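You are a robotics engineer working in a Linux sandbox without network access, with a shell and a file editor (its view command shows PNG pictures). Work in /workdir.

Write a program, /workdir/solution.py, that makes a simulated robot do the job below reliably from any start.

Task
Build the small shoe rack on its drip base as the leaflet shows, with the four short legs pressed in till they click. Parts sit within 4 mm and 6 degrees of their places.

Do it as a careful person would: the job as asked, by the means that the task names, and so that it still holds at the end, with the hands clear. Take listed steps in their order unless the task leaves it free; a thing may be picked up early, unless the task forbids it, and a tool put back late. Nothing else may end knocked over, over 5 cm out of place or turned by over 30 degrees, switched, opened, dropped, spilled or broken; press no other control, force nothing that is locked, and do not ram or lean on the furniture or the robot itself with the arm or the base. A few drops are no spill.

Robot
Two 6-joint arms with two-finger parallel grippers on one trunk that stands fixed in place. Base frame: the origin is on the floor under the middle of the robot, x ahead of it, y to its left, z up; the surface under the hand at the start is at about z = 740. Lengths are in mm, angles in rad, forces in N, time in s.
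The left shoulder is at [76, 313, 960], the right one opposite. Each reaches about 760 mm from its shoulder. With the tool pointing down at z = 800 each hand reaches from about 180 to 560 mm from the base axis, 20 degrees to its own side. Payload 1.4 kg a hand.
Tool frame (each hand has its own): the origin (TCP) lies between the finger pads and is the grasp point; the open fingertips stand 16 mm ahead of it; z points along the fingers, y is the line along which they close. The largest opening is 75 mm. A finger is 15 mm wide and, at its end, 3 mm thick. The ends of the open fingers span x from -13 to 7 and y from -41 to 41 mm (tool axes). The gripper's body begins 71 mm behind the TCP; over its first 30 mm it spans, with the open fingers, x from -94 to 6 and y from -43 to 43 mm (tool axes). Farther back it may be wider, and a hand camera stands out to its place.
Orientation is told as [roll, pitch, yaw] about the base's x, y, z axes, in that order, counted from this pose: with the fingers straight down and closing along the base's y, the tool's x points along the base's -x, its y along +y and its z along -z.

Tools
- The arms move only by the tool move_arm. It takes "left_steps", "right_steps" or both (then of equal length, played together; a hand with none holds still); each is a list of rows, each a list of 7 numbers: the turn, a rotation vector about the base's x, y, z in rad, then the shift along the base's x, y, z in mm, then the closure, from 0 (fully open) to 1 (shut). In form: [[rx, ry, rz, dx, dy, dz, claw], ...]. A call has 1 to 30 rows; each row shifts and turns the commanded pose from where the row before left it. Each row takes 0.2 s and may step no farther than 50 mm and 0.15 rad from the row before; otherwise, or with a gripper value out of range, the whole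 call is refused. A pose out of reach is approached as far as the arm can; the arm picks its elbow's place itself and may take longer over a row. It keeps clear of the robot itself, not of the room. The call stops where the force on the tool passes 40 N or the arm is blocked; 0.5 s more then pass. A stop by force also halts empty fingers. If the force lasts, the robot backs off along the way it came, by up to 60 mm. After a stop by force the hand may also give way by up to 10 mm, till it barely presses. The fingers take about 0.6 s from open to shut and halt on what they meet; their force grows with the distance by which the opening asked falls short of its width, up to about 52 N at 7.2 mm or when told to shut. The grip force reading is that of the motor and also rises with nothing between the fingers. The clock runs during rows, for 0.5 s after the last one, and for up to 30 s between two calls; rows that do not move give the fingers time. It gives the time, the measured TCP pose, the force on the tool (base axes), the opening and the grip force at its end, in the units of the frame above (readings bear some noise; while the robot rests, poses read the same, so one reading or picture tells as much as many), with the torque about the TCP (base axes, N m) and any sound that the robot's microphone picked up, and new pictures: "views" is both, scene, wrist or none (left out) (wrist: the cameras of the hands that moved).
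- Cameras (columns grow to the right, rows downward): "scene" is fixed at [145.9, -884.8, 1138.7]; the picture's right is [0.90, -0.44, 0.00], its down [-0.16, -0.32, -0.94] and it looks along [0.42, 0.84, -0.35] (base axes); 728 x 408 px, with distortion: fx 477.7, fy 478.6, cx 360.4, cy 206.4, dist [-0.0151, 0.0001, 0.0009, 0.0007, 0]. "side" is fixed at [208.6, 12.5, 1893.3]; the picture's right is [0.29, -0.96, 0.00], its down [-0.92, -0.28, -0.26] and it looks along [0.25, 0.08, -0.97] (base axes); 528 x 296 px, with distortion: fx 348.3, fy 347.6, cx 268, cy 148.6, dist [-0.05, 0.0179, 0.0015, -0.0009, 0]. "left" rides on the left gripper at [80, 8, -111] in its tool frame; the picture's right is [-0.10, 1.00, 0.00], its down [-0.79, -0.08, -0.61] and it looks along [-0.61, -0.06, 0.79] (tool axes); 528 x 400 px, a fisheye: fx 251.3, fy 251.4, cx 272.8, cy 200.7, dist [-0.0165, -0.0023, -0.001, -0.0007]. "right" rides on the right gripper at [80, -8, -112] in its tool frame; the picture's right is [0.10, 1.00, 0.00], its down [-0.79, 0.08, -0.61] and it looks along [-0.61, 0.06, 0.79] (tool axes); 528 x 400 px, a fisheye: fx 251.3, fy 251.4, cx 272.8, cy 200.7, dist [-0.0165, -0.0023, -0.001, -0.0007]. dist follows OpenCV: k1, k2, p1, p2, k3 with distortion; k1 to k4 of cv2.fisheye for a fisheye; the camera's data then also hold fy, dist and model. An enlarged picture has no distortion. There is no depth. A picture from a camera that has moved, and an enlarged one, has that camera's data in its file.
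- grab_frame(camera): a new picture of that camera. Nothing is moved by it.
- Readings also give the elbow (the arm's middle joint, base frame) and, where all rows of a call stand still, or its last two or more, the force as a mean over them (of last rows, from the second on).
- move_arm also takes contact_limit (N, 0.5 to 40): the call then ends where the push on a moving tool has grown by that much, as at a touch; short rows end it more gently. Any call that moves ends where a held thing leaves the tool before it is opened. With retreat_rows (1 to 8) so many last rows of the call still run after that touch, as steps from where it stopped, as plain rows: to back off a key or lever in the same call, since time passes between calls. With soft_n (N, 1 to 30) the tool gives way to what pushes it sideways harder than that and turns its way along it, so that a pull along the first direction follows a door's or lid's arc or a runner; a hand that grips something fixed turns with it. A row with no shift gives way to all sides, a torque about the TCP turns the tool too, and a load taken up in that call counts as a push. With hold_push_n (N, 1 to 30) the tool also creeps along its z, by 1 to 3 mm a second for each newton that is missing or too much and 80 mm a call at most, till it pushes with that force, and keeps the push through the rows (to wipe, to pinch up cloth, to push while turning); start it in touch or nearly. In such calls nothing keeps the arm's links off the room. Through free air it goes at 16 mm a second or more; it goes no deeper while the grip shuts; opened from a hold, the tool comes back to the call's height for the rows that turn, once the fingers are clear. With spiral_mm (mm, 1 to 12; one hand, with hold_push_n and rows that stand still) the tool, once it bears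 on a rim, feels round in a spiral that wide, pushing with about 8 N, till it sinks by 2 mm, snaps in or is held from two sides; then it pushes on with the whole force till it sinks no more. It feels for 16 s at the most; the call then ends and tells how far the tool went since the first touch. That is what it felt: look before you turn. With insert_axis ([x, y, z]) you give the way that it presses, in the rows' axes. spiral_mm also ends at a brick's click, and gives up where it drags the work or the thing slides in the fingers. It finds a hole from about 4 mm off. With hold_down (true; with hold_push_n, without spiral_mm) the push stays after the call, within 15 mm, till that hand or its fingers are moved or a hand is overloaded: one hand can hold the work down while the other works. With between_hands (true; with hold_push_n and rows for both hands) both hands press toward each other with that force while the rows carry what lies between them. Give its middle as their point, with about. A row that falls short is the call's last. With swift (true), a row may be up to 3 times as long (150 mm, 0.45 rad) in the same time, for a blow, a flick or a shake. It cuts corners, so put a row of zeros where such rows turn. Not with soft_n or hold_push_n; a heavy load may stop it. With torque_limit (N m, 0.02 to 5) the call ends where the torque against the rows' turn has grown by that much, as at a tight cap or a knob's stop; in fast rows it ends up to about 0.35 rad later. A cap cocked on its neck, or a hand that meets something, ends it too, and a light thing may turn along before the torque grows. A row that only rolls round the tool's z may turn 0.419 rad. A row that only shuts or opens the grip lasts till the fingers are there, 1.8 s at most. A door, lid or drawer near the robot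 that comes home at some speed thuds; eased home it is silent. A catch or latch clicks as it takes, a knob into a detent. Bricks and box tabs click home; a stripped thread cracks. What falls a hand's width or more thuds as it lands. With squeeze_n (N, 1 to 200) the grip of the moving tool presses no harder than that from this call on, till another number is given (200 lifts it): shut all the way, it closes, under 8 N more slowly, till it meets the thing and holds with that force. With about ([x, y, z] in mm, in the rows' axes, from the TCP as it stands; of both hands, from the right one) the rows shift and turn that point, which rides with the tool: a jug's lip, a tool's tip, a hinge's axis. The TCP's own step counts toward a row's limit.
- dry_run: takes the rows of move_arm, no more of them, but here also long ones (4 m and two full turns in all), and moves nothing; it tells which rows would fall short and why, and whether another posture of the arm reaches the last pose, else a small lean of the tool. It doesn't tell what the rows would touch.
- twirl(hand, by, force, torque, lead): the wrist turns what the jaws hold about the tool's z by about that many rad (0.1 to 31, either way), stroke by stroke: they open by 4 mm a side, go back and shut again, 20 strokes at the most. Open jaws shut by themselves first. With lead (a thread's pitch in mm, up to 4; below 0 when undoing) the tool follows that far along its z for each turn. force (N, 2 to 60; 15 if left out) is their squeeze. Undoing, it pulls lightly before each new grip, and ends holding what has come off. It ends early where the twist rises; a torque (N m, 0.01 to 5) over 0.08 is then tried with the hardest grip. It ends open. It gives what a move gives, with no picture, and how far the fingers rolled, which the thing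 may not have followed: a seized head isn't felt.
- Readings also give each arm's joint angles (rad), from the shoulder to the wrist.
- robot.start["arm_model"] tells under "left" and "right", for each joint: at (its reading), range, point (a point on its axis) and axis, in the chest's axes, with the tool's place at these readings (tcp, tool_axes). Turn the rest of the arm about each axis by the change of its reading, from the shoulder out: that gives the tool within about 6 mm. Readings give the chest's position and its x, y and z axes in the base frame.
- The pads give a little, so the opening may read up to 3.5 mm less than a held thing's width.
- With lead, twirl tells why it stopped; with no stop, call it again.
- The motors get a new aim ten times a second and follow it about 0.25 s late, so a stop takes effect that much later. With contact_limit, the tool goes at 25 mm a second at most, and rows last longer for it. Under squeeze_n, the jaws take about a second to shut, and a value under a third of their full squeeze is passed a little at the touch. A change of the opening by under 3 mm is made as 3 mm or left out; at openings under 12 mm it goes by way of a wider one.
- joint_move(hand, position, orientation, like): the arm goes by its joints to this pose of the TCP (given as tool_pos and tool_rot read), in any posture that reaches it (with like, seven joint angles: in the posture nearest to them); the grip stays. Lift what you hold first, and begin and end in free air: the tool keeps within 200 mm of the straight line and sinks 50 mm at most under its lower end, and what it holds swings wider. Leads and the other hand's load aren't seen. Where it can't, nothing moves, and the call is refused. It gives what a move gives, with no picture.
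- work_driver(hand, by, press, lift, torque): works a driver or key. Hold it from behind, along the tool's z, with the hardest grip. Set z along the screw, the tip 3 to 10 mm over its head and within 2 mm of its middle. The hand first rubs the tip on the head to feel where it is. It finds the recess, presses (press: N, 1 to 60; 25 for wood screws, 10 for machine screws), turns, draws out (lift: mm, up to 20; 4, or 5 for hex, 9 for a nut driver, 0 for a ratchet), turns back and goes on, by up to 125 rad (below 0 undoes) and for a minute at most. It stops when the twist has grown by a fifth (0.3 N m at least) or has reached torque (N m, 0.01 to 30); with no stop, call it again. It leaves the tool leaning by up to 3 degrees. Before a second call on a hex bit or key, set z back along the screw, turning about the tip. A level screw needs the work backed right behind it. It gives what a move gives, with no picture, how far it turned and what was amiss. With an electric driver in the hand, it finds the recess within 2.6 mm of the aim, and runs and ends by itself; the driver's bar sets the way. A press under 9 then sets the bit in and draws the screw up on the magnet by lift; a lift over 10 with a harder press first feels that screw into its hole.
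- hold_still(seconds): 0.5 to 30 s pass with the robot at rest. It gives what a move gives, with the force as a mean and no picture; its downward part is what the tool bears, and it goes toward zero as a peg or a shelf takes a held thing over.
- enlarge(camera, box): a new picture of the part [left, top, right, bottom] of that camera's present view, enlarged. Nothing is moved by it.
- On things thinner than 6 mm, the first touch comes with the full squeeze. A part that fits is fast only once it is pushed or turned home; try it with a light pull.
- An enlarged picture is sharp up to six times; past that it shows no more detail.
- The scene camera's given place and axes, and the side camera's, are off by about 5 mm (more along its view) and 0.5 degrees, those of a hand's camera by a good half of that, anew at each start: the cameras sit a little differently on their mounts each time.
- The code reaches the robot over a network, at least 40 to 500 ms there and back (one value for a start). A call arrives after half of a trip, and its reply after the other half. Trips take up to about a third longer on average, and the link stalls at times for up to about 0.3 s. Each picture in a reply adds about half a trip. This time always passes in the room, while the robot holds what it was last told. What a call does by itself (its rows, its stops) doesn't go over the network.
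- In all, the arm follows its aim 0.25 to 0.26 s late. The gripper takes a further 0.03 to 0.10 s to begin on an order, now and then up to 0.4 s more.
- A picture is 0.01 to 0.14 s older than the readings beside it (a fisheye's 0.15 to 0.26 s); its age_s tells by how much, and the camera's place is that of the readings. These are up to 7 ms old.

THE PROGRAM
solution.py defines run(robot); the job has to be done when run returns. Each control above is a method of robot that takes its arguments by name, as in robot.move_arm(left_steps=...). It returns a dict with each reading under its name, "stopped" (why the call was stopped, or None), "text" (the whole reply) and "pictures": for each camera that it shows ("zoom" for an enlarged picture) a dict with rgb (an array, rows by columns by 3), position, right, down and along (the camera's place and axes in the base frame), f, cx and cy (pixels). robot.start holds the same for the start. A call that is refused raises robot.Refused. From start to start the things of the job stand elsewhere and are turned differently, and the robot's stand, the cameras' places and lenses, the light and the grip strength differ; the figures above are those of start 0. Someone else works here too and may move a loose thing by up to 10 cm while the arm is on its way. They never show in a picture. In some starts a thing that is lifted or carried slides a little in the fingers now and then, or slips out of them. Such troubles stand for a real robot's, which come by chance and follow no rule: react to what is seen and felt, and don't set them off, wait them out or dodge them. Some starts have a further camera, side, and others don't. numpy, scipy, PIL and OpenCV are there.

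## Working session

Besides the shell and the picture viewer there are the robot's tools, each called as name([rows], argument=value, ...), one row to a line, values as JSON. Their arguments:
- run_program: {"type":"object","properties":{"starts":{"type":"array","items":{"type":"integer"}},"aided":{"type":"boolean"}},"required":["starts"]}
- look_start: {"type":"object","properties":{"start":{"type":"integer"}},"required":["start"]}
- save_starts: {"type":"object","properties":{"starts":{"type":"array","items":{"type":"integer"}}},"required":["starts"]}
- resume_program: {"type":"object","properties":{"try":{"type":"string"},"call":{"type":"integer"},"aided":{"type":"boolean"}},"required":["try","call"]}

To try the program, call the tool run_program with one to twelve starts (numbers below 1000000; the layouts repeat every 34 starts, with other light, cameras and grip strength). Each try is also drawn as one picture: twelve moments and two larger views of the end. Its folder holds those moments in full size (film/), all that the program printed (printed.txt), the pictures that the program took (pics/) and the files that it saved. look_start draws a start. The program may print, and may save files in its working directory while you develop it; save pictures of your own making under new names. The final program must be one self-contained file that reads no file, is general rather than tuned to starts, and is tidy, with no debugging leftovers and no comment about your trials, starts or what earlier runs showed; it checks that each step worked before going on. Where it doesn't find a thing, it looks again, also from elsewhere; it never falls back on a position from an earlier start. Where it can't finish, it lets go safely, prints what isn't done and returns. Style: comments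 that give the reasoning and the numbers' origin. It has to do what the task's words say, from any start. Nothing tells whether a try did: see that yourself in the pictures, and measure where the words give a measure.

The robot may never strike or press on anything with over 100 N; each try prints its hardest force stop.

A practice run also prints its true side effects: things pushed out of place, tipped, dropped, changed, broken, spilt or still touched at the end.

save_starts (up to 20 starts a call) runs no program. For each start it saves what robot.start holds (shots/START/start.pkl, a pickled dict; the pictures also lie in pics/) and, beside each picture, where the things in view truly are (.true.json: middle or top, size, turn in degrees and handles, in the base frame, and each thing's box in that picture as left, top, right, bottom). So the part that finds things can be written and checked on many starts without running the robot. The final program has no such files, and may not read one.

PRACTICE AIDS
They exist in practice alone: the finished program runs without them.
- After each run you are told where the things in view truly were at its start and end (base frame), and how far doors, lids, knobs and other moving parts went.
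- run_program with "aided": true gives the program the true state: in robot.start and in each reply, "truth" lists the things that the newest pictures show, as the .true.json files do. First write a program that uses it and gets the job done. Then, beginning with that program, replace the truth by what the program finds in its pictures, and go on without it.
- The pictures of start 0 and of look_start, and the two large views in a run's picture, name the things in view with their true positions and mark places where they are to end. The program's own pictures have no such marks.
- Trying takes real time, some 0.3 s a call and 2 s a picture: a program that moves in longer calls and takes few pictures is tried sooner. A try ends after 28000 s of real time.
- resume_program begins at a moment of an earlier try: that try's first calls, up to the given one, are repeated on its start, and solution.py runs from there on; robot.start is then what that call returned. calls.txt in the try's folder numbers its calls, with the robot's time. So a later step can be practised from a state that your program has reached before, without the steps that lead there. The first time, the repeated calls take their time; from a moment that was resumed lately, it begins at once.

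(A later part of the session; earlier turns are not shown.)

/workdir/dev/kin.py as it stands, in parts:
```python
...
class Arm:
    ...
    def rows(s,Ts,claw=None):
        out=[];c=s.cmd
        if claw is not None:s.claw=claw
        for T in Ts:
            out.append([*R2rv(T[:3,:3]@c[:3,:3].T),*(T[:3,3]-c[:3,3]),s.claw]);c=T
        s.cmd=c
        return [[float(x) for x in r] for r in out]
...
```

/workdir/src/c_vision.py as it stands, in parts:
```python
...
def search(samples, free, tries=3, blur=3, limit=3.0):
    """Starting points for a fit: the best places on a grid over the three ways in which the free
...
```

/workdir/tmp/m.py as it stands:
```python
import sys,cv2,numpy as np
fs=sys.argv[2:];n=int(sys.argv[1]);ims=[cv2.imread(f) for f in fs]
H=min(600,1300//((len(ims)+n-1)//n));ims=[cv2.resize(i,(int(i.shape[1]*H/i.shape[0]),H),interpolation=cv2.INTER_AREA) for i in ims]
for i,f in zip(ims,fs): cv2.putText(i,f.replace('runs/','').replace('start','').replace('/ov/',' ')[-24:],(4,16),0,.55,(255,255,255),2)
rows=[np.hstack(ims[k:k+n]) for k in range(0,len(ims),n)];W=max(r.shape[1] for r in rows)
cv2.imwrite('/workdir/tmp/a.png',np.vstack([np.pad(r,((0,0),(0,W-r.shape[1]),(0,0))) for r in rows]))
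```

```bash
cd /workdir && f=runs/036_start133/printed.txt; n=$(grep -n "arm was blocked" $f | head -1 | cut -d: -f1); sed -n "$((n+6)),$((n+96))p" $f | grep -vE "find hand fit|open l 0|go l"| cut -c1-175
```

```text
  [141] look20 x3 r[0.3 -0.6 0.7 -0.0 -0.0 -0.1] l[-1.9 -0.3 -0.1 0.3 -0.2 0.0] base:0.52[0.4 0.3 0.0 0.0 0.0 -0.1] held 0.82[1.0 0.0 -4.8 -0.0 7.4 0.0] 1.5s
    * leg [ 2.5  0.8 32.5] -> [ 4.6  6.  33.3]
    [142] line r [695.3 -67.7 826.1] err [-1.9 -1.5 -4.9 -0.4 0.7 -0.3] F [3. 1. 0.] 
    [143] shake r [695.3 -67.7 826.1] err [1.6 -0.5 0.4 -0.0 0.1 0.1] F [-2. -0.  1.] ()
    [144] shake r [695.3 -67.7 826.1] err [0.0 0.1 0.4 0.1 -0.2 -0.0] F [-1. -1.  0.] ()
  [146] look21 x2 r[0.2 0.3 -0.3 -0.0 0.0 0.1] l[-0.1 -0.3 -0.8 0.1 0.4 -0.2] base:0.34[-0.1 -0.0 0.0 0.0 0.0 -0.0] held 0.82[1.0 0.0 -4.7 0.0 8.3 -0.0] 1.1s
    * leg [-0.  -0.3 28.3] -> [ 0.4 -0.1 28. ]
    [147] line r [695.3 -67.9 826.2] err [-0.8 -1.6 -1.4 -0.2 0.2 -0.2] F [ 2.  2. -0.] 
    [148] shake r [695.3 -67.9 826.2] err [1.0 1.6 2.8 0.1 -0.5 0.2] F [ 2.  0. -0.] ()
    [149] shake r [695.3 -67.9 826.2] err [-2.0 -0.3 -1.8 -0.1 0.3 0.1] F [ 1.  1. -0.] ()
    [150] shake r [695.3 -67.9 826.2] err [2.4 0.0 4.9 0.2 -0.4 0.0] F [0. 0. 0.] ()
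    [151] line r [695.3 -67.9 809.2] err [0.5 0.8 5.9 0.2 -0.5 -0.0] F [-1. -1.  2.] 
    [152] shake r [695.3 -67.9 812.1] err [-1.8 -0.1 -0.7 0.1 -0.6 0.0] F [-1. -1.  2.] ((0, 0, -3),)
    [153] shake r [695.3 -67.9 808.3] err [-2.9 0.2 -6.5 0.2 -0.8 0.0] F [0. 0. 1.] ((0, 0, -5),)
    [154] shake r [695.3 -67.9 798.8] err [-1.6 0.0 -2.8 0.1 -0.6 0.1] F [-2. -1.  6.] ((0, 0, -7),)
    [155] line r [693.7 -67.8 795.9] err [-0.8 -0.7 -0.7 0.2 -0.3 0.0] F [ 1.  1. 14.] (0, 0, -10)
    [156] line r [692.9 -68.5 795.2] err [-0.5 -0.5 -0.4 0.1 -0.3 0.0] F [ 2.  1. 18.] (0, 0, -14)
   [157] !! stopped in row 4 (right hand): the arm was blocked (hand on something outside); the commanded pose is now the measured one
    * in [0.2 0.2 5.2]
    [158] relax r [0.3 -0.0 0.6 -0.0 -0.0 -0.0] bias [0.0 0.0 0.0 0.0 0.0 0.0] F [-1.  0.  2.]
    [159] line r [692.7 -68.7 832.3] err [-0.2 -0.3 -4.4 -0.1 0.1 -0.2] F [ 2.  1. -0.] 
    [160] shake r [695.3 -67.9 832.2] err [-1.4 1.2 -1.7 -0.1 0.4 0.1] F [-1. -1. -0.] ()
  [164] look22 x3 r[0.1 0.4 0.4 0.0 0.0 0.1] l[0.9 0.0 3.0 0.1 0.4 0.1] base:0.59[0.1 1.1 0.0 0.0 0.0 -0.3] held 0.68[-0.0 0.0 -3.5 0.0 8.6 -0.1] 1.7s
    * leg [ 2.1  0.3 32.3] -> [ 1.9 -3.  33.3]
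    [165] line r [692.9 -70.0 825.7] err [-0.3 -0.6 -0.5 -0.1 0.2 0.0] F [1. 0. 1.] 
    [166] shake r [692.9 -70.0 825.7] err [-1.1 -0.3 -2.2 -0.1 0.3 -0.1] F [2. 1. 1.] ()
    [167] shake r [692.9 -70.0 825.7] err [-0.9 0.1 -0.3 -0.0 -0.1 0.2] F [-3. -1. -0.] ()
    [168] shake r [692.9 -70.0 825.7] err [0.4 -0.1 1.6 0.2 -0.0 -0.1] F [-0. -0. -0.] ()
  [170] look23 x2 r[-0.2 0.3 0.2 0.0 0.0 0.0] l[0.1 -0.7 -1.1 -0.3 -0.7 -0.1] base:0.51[0.0 0.2 0.0 0.0 0.0 -0.0] held 0.75[0.2 0.1 -3.8 -0.0 8.7 0.0] 1.3s
    * leg [-0.3 -0.3 29.5] -> [ 0.3 -0.4 29.6]
    [171] line r [693.0 -70.2 825.8] err [0.6 -0.6 1.7 -0.1 -0.1 -0.1] F [1. 1. 0.] 
    [172] shake r [693.0 -70.2 825.8] err [-2.0 -1.3 -2.2 -0.1 0.1 -0.1] F [-1.  0.  0.] ()
    [173] shake r [693.0 -70.2 825.8] err [2.2 3.2 4.7 0.3 -0.5 0.2] F [ 3.  0. -0.] ()
    [174] shake r [693.0 -70.2 825.8] err [0.9 -1.9 0.1 -0.0 0.2 -0.0] F [-2. -1. -0.] ()
    [175] line r [693.0 -70.2 808.8] err [1.0 0.2 6.2 0.1 -0.2 0.1] F [-3. -1.  2.] 
    [176] shake r [693.0 -70.2 812.0] err [0.0 1.0 2.1 0.4 -0.3 0.2] F [-2. -1.  4.] ((0, 0, -3),)
    [177] shake r [693.0 -70.2 811.1] err [-1.4 0.9 -8.4 0.2 -0.3 0.2] F [2. 2. 1.] ((0, 0, -5),)
    [178] shake r [693.0 -70.2 799.6] err [-1.7 0.6 -3.0 0.1 -0.5 0.2] F [-2. -1.  9.] ((0, 0, -7),)
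    [179] line r [691.3 -69.6 796.6] err [-0.9 1.5 -1.0 0.1 -0.1 0.3] F [ 1.  0. 16.] (0, 0, -10)
    [180] line r [690.4 -68.1 795.6] err [-1.1 0.5 -1.1 0.0 -0.1 0.0] F [ 1. -1. 19.] (0, 0, -14)
   [181] !! stopped in row 4 (right hand): the arm was blocked (hand on something outside); the commanded pose is now the measured one
    * in [ 2.1 -0.9  3.8]
    [182] relax r [0.5 -0.9 0.6 -0.0 -0.0 -0.1] bias [0.0 0.0 0.0 0.0 0.0 0.0] F [-2. -0.  2.]
    [183] line r [690.9 -69.3 831.9] err [-2.3 -1.9 -4.9 -0.2 0.2 -0.4] F [2. 2. 0.] 
    [184] shake r [693.0 -70.2 831.8] err [-2.8 0.4 -3.2 -0.2 0.6 0.2] F [ 0.  1. -0.] ()
      find hand wide [691. -69.] -160 hit 86/161 worst 0.55
  [188] look24 x3 r[0.4 0.2 0.4 -0.0 0.0 -0.0] l[3.6 0.6 -1.3 0.3 0.3 0.3] base:0.51[0.7 1.1 0.0 0.0 0.0 -0.2] held 0.75[0.5 -0.0 -0.8 0.0 8.9 -0.1] 2.5s
    * leg [ 2.6  2.  30.9] -> [ 0.6 -2.  29.9]
    [189] line r [689.0 -71.9 827.1] err [1.2 -0.2 0.3 -0.2 0.1 -0.3] F [ 2.  1. -0.] 
    [190] shake r [689.0 -71.9 827.1] err [0.6 -0.9 -1.1 0.1 0.1 0.0] F [2. 0. 0.] ()
    [191] shake r [689.0 -71.9 827.1] err [-1.3 0.6 0.3 0.0 -0.1 0.1] F [-1. -0. -1.] ()
    [192] shake r [689.0 -71.9 827.1] err [3.0 -0.2 3.3 0.1 -0.3 0.0] F [-2. -0.  0.] ()
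  [194] look25 x2 r[-0.0 0.1 0.3 -0.0 0.0 -0.0] l[-1.1 0.7 -0.2 -0.1 -0.4 0.4] base:0.37[-0.0 0.3 0.0 0.0 0.0 -0.1] held 0.90[0.8 -0.0 -1.1 0.0 8.8 -0.0] 1.4s
    * leg [-2.5 -2.  31.3] -> [-2.1 -2.3 31.4]
    [195] line r [689.1 -72.3 827.3] err [3.0 1.4 4.6 0.2 -0.6 0.1] F [ 3.  1. -0.] 
    [196] shake r [689.1 -72.3 827.3] err [-1.1 -1.0 -2.6 -0.1 0.4 -0.1] F [-2. -0.  1.] ()
    [197] shake r [689.1 -72.3 827.3] err [-0.4 0.9 -1.2 -0.0 0.0 0.2] F [ 1. -0.  0.] ()
    [198] shake r [689.1 -72.3 827.3] err [-1.4 0.5 -2.8 -0.1 0.4 -0.2] F [-0.  1.  0.] ()
    [199] line r [689.1 -72.3 810.3] err [1.2 0.0 6.1 0.1 -0.4 0.2] F [-3. -2.  3.] 
    [200] shake r [689.1 -72.3 813.4] err [0.7 -1.3 1.9 0.3 -0.7 0.1] F [-1. -0.  3.] ((0, 0, -3),)
    [201] shake r [689.1 -72.3 812.2] err [0.2 -0.5 1.0 0.0 -0.6 0.1] F [-4. -3.  4.] ((0, 0, -5),)
   [202] !! heard: snap
    [202] shake r [689.1 -72.3 810.2] err [-1.0 -1.2 -13.5 -0.2 0.2 0.3] F [7. 2. 4.] ((0, 0, -7),)
    * in [-0.1  1.8 -2.5]
    [203] relax r [1.3 -0.8 2.5 0.1 -0.3 -0.1] bias [1.5 -0.5 5.5 0.0 -0.7 -0.0] F [6. 3. 0.]
    [204] open r 26 -> 25.6 [-0.2 0.4 -0.4 -0.0 -0.0 0.0]
    [205] line r [689.3 -73.9 830.8] err [-0.3 -0.2 -0.9 0.1 -0.3 0.0] F [ 2.  1. -2.] 
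CHECKPOINT call 205 t 528.8 pics 52 cpu 76
== leg cost 5.7 left [ 0.  0. 51.] z[ 0.64  0.   -0.77] HANDOVER [500.   0. 900.] z[ 0.84 -0.48 -0.26] [ 0.  0. 51.] z[ 0.77  0.   -0.64]
    [207] open l 26 -> 26.0 [1.6 0.6 -0.7 -0.2 0.5 0.2]
    [208] open l 26 -> 26.0 [0.0 0.0 0.0 0.0 0.0 0.0]
```

```bash
cd /workdir && grep -h "stopped in row" runs/*/printed.txt | sed -E 's/.*hand\): //; s/; the commanded.*//' | sort | uniq -c; grep -B3 "hand on something outside" runs/0[12]*/printed.txt runs/03[0-5]*/printed.txt | cut -c1-190 | tail -24; cd runs/036_start133; python3 ../../tmp/m.py 3 ov/020_0.jpg ov/020_1.jpg ov/020_2.jpg
```

```text
     14 the arm was blocked
      4 the arm was blocked (hand on something outside)
      1 the force on the tool passed its limit at 40 N (the readings are from after the stop)
      2 the force on the tool passed its limit at 41 N (the readings are from after the stop)
      7 the held thing left the tool
```

View /workdir/tmp/a.png

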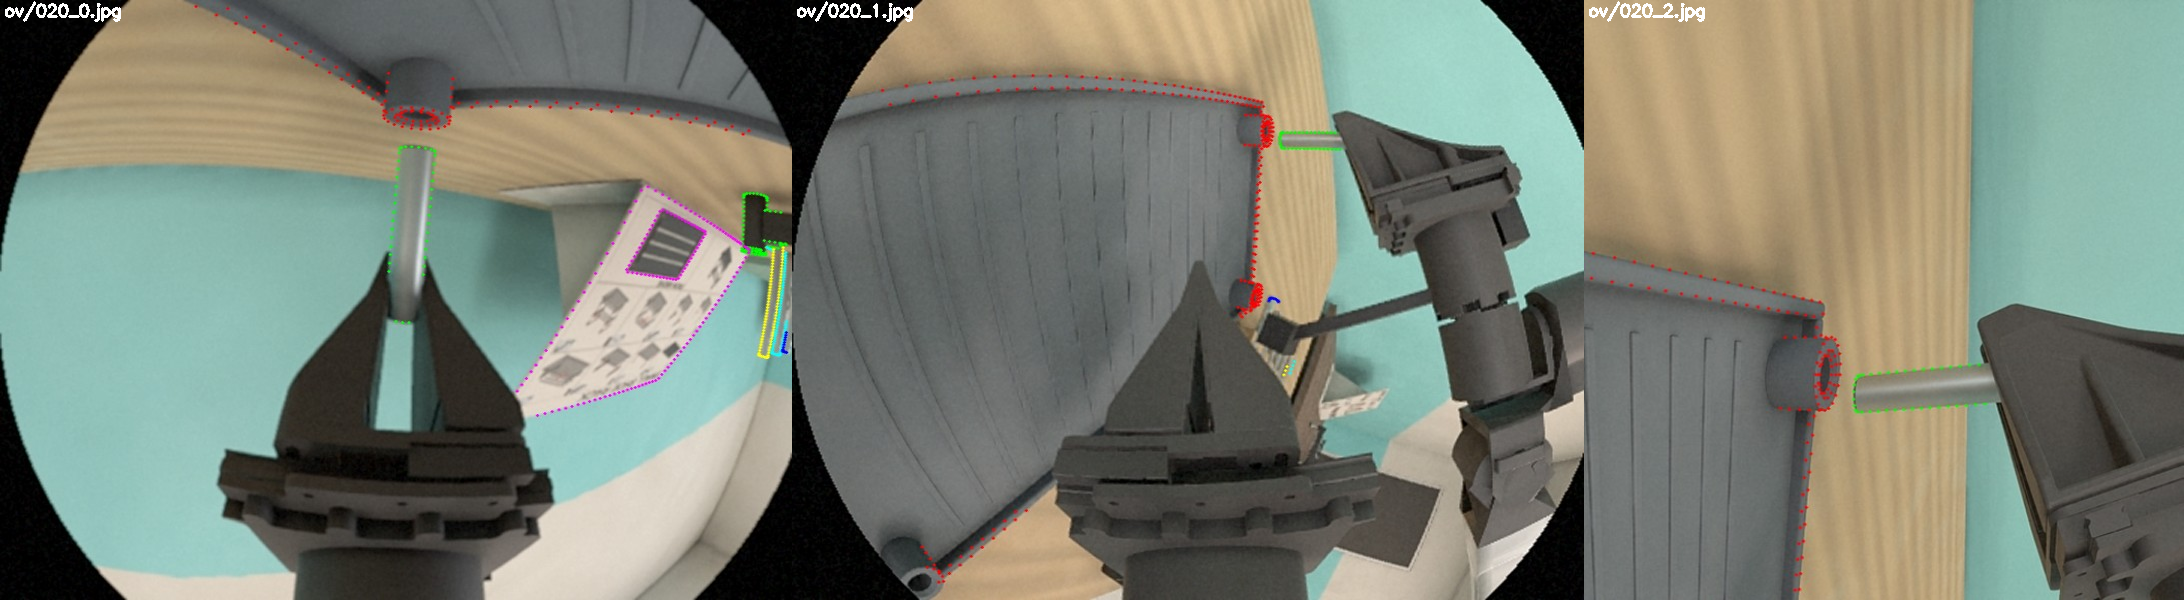

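```bash
cd /workdir && cat > tmp/t55.py <<'EOF'
import glob,re,numpy as np,collections
C=collections.Counter();rows=[]
for f in sorted(glob.glob('runs/0[23][0-9]_start*/printed.txt')):
    L=open(f).read().split('\n');inleg=False
    for i,l in enumerate(L):
        if l.startswith('=='): inleg=l.startswith('== leg')
        if not inleg: continue
        if 'snap' in l:
            n=L[i+1];m=re.search(r'(shake|line) (\w) \[(.*?)\].*F \[(.*?)\] ?(.*)',n)
            if m:
                p=np.array(m[3].split(),float);r=np.hypot(p[0]-60,p[1]-(300 if m[2]=='l' else -300))
                C[m[1],m[5]]+=1
                if m[1]=='line': rows.append((round(r),m[5][-4:-1],m[4].split()[-1],f[5:-12]))
        if 'blocked' in l: print(f[5:-12],l[:90].strip(),'<<',re.sub(r'err \[.*?\]','',L[i-1])[8:90])
print(C);print(*sorted(rows,key=lambda r:(r[1],r[0])))
EOF
python3 tmp/t55.py | cut -c1-2500
```

```text
024_start25 [113] !! stopped in row 4 (left hand): the arm was blocked; the commanded pose is now t << ] line l [493.4 -167.8 794.8]  F [-4.  3. 23.] (0, 0, -21)
026_start3 [258] !! stopped in row 4 (right hand): the arm was blocked; the commanded pose is now << ] line r [720.7 -153.7 798.9]  F [-4. -2. 10.] (0, 0, -10)
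036_start133 [134] !! stopped in row 4 (right hand): the arm was blocked; the commanded pose is now << ] line r [692.9 -66.4 795.7]  F [-2. -1. 10.] (0, 0, -10)
036_start133 [157] !! stopped in row 4 (right hand): the arm was blocked (hand on something outside) << ] line r [692.9 -68.5 795.2]  F [ 2.  1. 18.] (0, 0, -14)
036_start133 [181] !! stopped in row 4 (right hand): the arm was blocked (hand on something outside) << ] line r [690.4 -68.1 795.6]  F [ 1. -1. 19.] (0, 0, -14)
036_start37 [170] !! heard: snap | stopped in row 4 (right hand): the arm was blocked (hand on some << ] line r [722.9 -144.5 795.9]  F [-5. -1. 14.] (0, 0, -14)
036_start48 [50] !! heard: snap | stopped in row 4 (right hand): the arm was blocked (hand on somet <<  line r [723.6 -170.9 781.8]  F [-3.  0. 10.] (0, 0, -10)
Counter({('line', '(0, 0, -14)'): 42, ('shake', '((0, 0, -5),)'): 12, ('shake', '((0, 0, -7),)'): 10, ('line', '(0, 0, -10)'): 8, ('line', '(0, 0, -18)'): 4})
(460, '-10', '9.', '025_start40') (466, '-10', '11.', '026_start43') (467, '-10', '10.', '034_start43') (469, '-10', '11.', '025_start43') (478, '-10', '10.', '025_start59') (497, '-10', '10.', '036_start48') (534, '-10', '7.', '024_start15') (545, '-10', '10.', '026_start59') (345, '-14', '15.', '026_start59') (347, '-14', '17.', '024_start25') (381, '-14', '14.', '034_start11') (405, '-14', '19.', '036_start133') (406, '-14', '17.', '026_start31') (417, '-14', '14.', '034_start11') (419, '-14', '16.', '036_start45') (427, '-14', '16.', '024_start15') (427, '-14', '14.', '036_start133') (449, '-14', '13.', '026_start31') (458, '-14', '15.', '034_start19') (466, '-14', '15.', '026_start9') (477, '-14', '14.', '024_start25') (494, '-14', '14.', '036_start37') (522, '-14', '12.', '034_start11') (526, '-14', '14.', '036_start50')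 (537, '-14', '17.', '034_start11') (537, '-14', '16.', '036_start45') (537, '-14', '11.', '036_start48') (549, '-14', '14.', '034_start19') (560, '-14', '16.', '024_start1') (576, '-14', '15.', '025_start40') (604, '-14', '17.', '026_start9') (605, '-14', '17.', '025_start43') (606, '-14', '15.', '026_start43') (607, '-14', '15.', '026_start9') (610, '-14', '15.', '034_start43') (611, '-14', '14.', '025_start43') (618, '-14', '16.', '034_start43') (618, '-14', '15.', '036_start37') (619, '-14', '15.', '026_start9') (619, '-14', '14.', '036_start50') (635, '-14', '14.', '024_start7') (637, '-14', '16.', '025_start59') (638, '-14', '16.', '026_start3') (638, '-14', '14.', '026_start59') (653, '-14', '16.', '036_start45') (658, '-14', '15.', '036_start50') (660, '-14', '16.', '024_start7') (664, '-14', '17.', '024_start1') (701, '-14', '15.', '026_start3') (713, '-14', '18.', '026_start31') (344, '-18', '16.', '025_start59') (397, '-18', '19.', '024_start1') (484, '-18', '18.', '036_start50') (637, '-18', '22.', '024_start25')
```

```bash
cd /workdir && f=runs/036_start50/printed.txt; n=$(grep -n "INJECTED DROP of post" $f | head -1 | cut -d: -f1); sed -n "$((n)),$((n+110))p" $f | grep -vE "find hand fit|open . 0 -> 0.0|fallen|CHECK|relax"| cut -c1-165; ls runs/036_start50/hunt | tr '\n' ' '
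```

```text
   [430] !! INJECTED DROP of post at [539.2, 76.8, 963.0] 0.0
Trying anew: the post slipped out of the fingers.
    [433] go l [292.4 51.6 963.5] err [-0.1 0.3 -0.8 0.1 0.1 0.0] q [-1.23  0.46  1.58  1.3   0.71 -0.84] t 1102.0
  [434] scout51 l [0.6 -2.4 -1.2 0.0 0.2 0.4] known ['base', 'bar', 'bar', 'rest', 'leaflet', 'holder'] cpu 145
   hunt post at [541.0 78.8 864.2] z[-0.0 -0.1 1.0] y[0.5 0.9 0.1] hit 13/19 agreed 0 lead 6 cpu 146
    [435] go l [496.9 56.1 938.9] err [-0.2 -0.2 -0.1 0.1 0.2 0.1] q [-0.74  0.85  0.89  1.31  0.44 -1.64] t 1107.5
  [437] scout52 l [-0.2 0.6 -2.0 -0.6 0.0 0.1] known ['base', 'bar', 'bar', 'rest', 'leaflet', 'holder'] cpu 147
   hunt post at [537.8 80.4 863.4] z[0.0 -0.0 1.0] y[0.5 0.9 0.0] hit 63/127 agreed 1 lead 15 cpu 149
    [438] go l [534.2 96.1 1107.7] err [0.6 -0.3 -1.5 0.3 0.1 -0.0] q [-0.65  0.3   1.39  0.5   0.54 -1.24] t 1114.6
  [440] scout53 l [-0.9 -0.8 -0.1 0.1 0.2 -0.0] known ['base', 'bar', 'bar', 'rest', 'leaflet', 'holder'] cpu 150
   hunt post at [542.9 79.1 856.0] z[0.1 -0.0 1.0] y[0.5 0.9 -0.0] hit 163/300 agreed 2 lead 49 cpu 152
== post cost 0.8 left [  0.   0. 110.] z[ 0.77  0.   -0.64] 
    [441] open l 26 -> 26.0 [0.5 2.3 0.5 -0.2 -0.3 0.2]
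    [442] open l 26 -> 26.0 [0.0 0.0 0.0 0.0 0.0 0.0]
    [442] go l [524.7 82.9 974.2] err [-0.5 0.4 0.4 -0.0 -0.1 0.4] q [-0.49  0.42  1.47  0.49  0.19  0.15] t 1124.4
  [443] look54 x1 l[-0.8 -0.5 0.5 -0.0 0.1 -0.0] base:0.81[-0.2 -0.0 0.0 0.0 0.0 0.1] post:0.47[-0.1 -0.0 0.1 0.6 0.2 0.1] 1.1s
    [444] line l [524.3 81.4 974.3] err [-0.1 2.3 -0.4 0.3 0.1 0.5] F [-2.  1. -1.] 
    [445] shake l [524.3 81.4 974.3] err [0.3 -2.5 0.7 -0.2 0.1 -0.2] F [ 2. -1.  1.] ()
    [446] shake l [524.3 81.4 974.3] err [-1.8 -0.5 -2.2 0.1 0.2 -0.2] F [1. 0. 0.] ()
    [447] line l [538.2 77.3 968.8] err [1.0 0.8 2.2 -0.2 -0.3 -0.2] F [-3.  2. -1.] 
    [448] line l [554.0 73.8 965.4] err [0.8 -0.1 0.8 0.0 0.0 -0.2] F [-3.  2. -1.] 
    [450] open l 26 -> 26.0 [0.1 0.1 0.0 -0.0 -0.0 -0.0]
Trying anew: the fingers missed the post.
== post cost 2.9 right [  0.   0. 110.] z[ 0.87  0.   -0.5 ] 
    [454] open r 26 -> 25.6 [0.0 0.0 0.0 0.0 0.0 0.0]
    [455] open r 26 -> 25.6 [0.0 0.0 0.0 0.0 0.0 0.0]
    [455] go r [522.7 64.0 988.3] err [-0.2 -1.4 1.4 -0.1 0.1 -0.2] q [ 0.74  0.65  1.17  0.44 -0.36 -0.37] t 1156.2
  [456] look55 x1 r[-0.7 0.7 0.2 0.0 0.1 0.2] base:0.36[0.0 0.1 0.0 0.0 0.0 -0.0] post:0.67[0.1 -0.0 0.1 0.2 0.6 -0.0] 0.8s
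    [457] line r [523.8 62.8 988.4] err [-0.6 -0.1 -0.4 -0.1 0.1 -0.2] F [-1. -1.  0.] 
    [458] line r [539.1 67.7 976.7] err [0.1 0.6 0.1 -0.3 -0.0 0.2] F [-3. -2.  0.] 
    [459] line r [555.0 72.7 965.4] err [-0.2 -1.6 0.2 -0.3 -0.1 0.2] F [-2. -2. -1.] 
    [460] shake r [555.0 72.7 965.4] err [1.7 0.8 2.1 0.2 0.0 -0.3] F [-2. -1. -1.] ()
    [461] shake r [555.0 72.7 965.4] err [-1.0 0.6 -6.6 -0.2 0.4 0.3] F [ 0. -0.  0.] ()
    [462] open r 0 -> 10.1 [0.4 -0.5 0.4 0.0 0.0 -0.1]
    [463] line r [554.4 72.8 993.2] err [0.7 0.5 3.0 0.2 -0.3 -0.0] F [-1. -1. -0.] 
    [464] go r [538.6 80.9 949.8] err [0.9 -0.3 0.5 0.3 -0.0 -0.1] q [0.64 0.69 1.33 0.11 0.11 0.05] t 1175.2
    [465] shake r [538.6 80.9 949.8] err [0.4 0.3 0.5 0.2 0.1 -0.1] F [1. 0. 0.] ()
    [467] go l [522.9 163.4 855.0] err [-1.4 0.1 0.0 0.1 0.3 0.5] q [-0.19  0.51  1.82  0.17 -0.12  0.71] t 1184.0
  [470] look56 x3 r[-1.0 -0.2 -1.0 -0.0 -0.1 -0.0] l[0.9 0.4 -0.1 0.3 0.0 0.2] bar:0.71[0.7 0.4 0.2 0.0 -0.3 0.1] base:0.65[-0.0 0.0 0.0 0.0 0.0 -0.0] held 0.62[-4.7
    * post [-0.6  0.2 34.5] -> [-0.4 -0.8 32.2]
    [471] line r [538.5 79.7 945.1] err [-0.3 1.4 4.4 -0.1 -0.1 0.1] F [2. 2. 2.] 
    [472] shake r [538.5 79.7 945.1] err [0.0 0.8 4.0 0.4 -0.5 -0.1] F [0. 1. 0.] ()
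    [473] shake r [538.5 79.7 945.1] err [1.1 0.8 3.8 0.6 -0.3 0.1] F [0. 1. 2.] ()
    [474] shake r [538.5 79.7 945.1] err [0.3 1.8 3.8 0.7 -0.6 -0.0] F [2. 1. 2.] ()
   [475] !! stopped in row 11 (right hand): the held thing left the tool; the commanded pose is now the measured one
Trying anew: the post slipped out of the fingers.
    [479] go l [343.2 67.2 925.5] err [-1.2 0.0 -2.7 0.7 0.6 0.2] q [-1.11  0.31  1.97  0.68  0.79 -1.2 ] t 1214.5
  [480] scout57 l [0.9 1.1 0.5 0.2 -0.1 -0.0] known ['base', 'bar', 'bar', 'rest', 'leaflet', 'holder'] cpu 161
   hunt post at [272.9 379.1 740.1] z[0.1 -0.7 0.7] y[-0.1 0.7 0.7] hit 8/13 agreed 0 lead 3 cpu 161
    [481] go l [270.3 99.2 986.1] err [1.3 -2.0 1.8 -0.3 -0.4 -0.2] q [-1.26  0.15  1.87  1.26  0.69 -1.18] t 1219.2
  [483] scout58 l [-0.4 -1.0 -1.2 -0.2 0.1 0.1] known ['base', 'bar', 'bar', 'rest', 'leaflet', 'holder'] cpu 163
   hunt post at [268.9 381.2 742.1] z[-0.0 -0.6 0.8] y[-0.1 0.8 0.6] hit 22/45 agreed 1 lead 5 cpu 164
    [484] go l [282.0 183.6 1001.9] err [0.1 0.7 0.1 -0.7 -0.1 0.0] q [-1.16 -0.36  2.37  0.9   0.89 -1.33] t 1224.8
  [486] scout59 l [-0.3 -0.3 0.7 0.2 -0.0 0.1] known ['base', 'bar', 'bar', 'rest', 'leaflet', 'holder'] cpu 165
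   hunt post at [275.4 381.6 742.0] z[-0.1 -0.6 0.8] y[-0.1 0.8 0.6] hit 76/152 agreed 2 lead 19 cpu 167
== post cost 2.7 left [ 0.  0. 94.] z[ 0.5   0.   -0.87] 
    [488] open l 26 -> 26.0 [0.2 0.2 -0.8 0.1 -0.1 0.0]
00.jpg 01.jpg 02.jpg 03.jpg 04.jpg 05.jpg 06.jpg 07.jpg 08.jpg 09.jpg 10.jpg 11.jpg 12.jpg 13.jpg 14.jpg 15.jpg 16.jpg 17.jpg 18.jpg 19.jpg 20.jpg 21.jpg 22.jpg 23.jpg 24.jpg 25.jpg 26.jpg 27.jpg 
```

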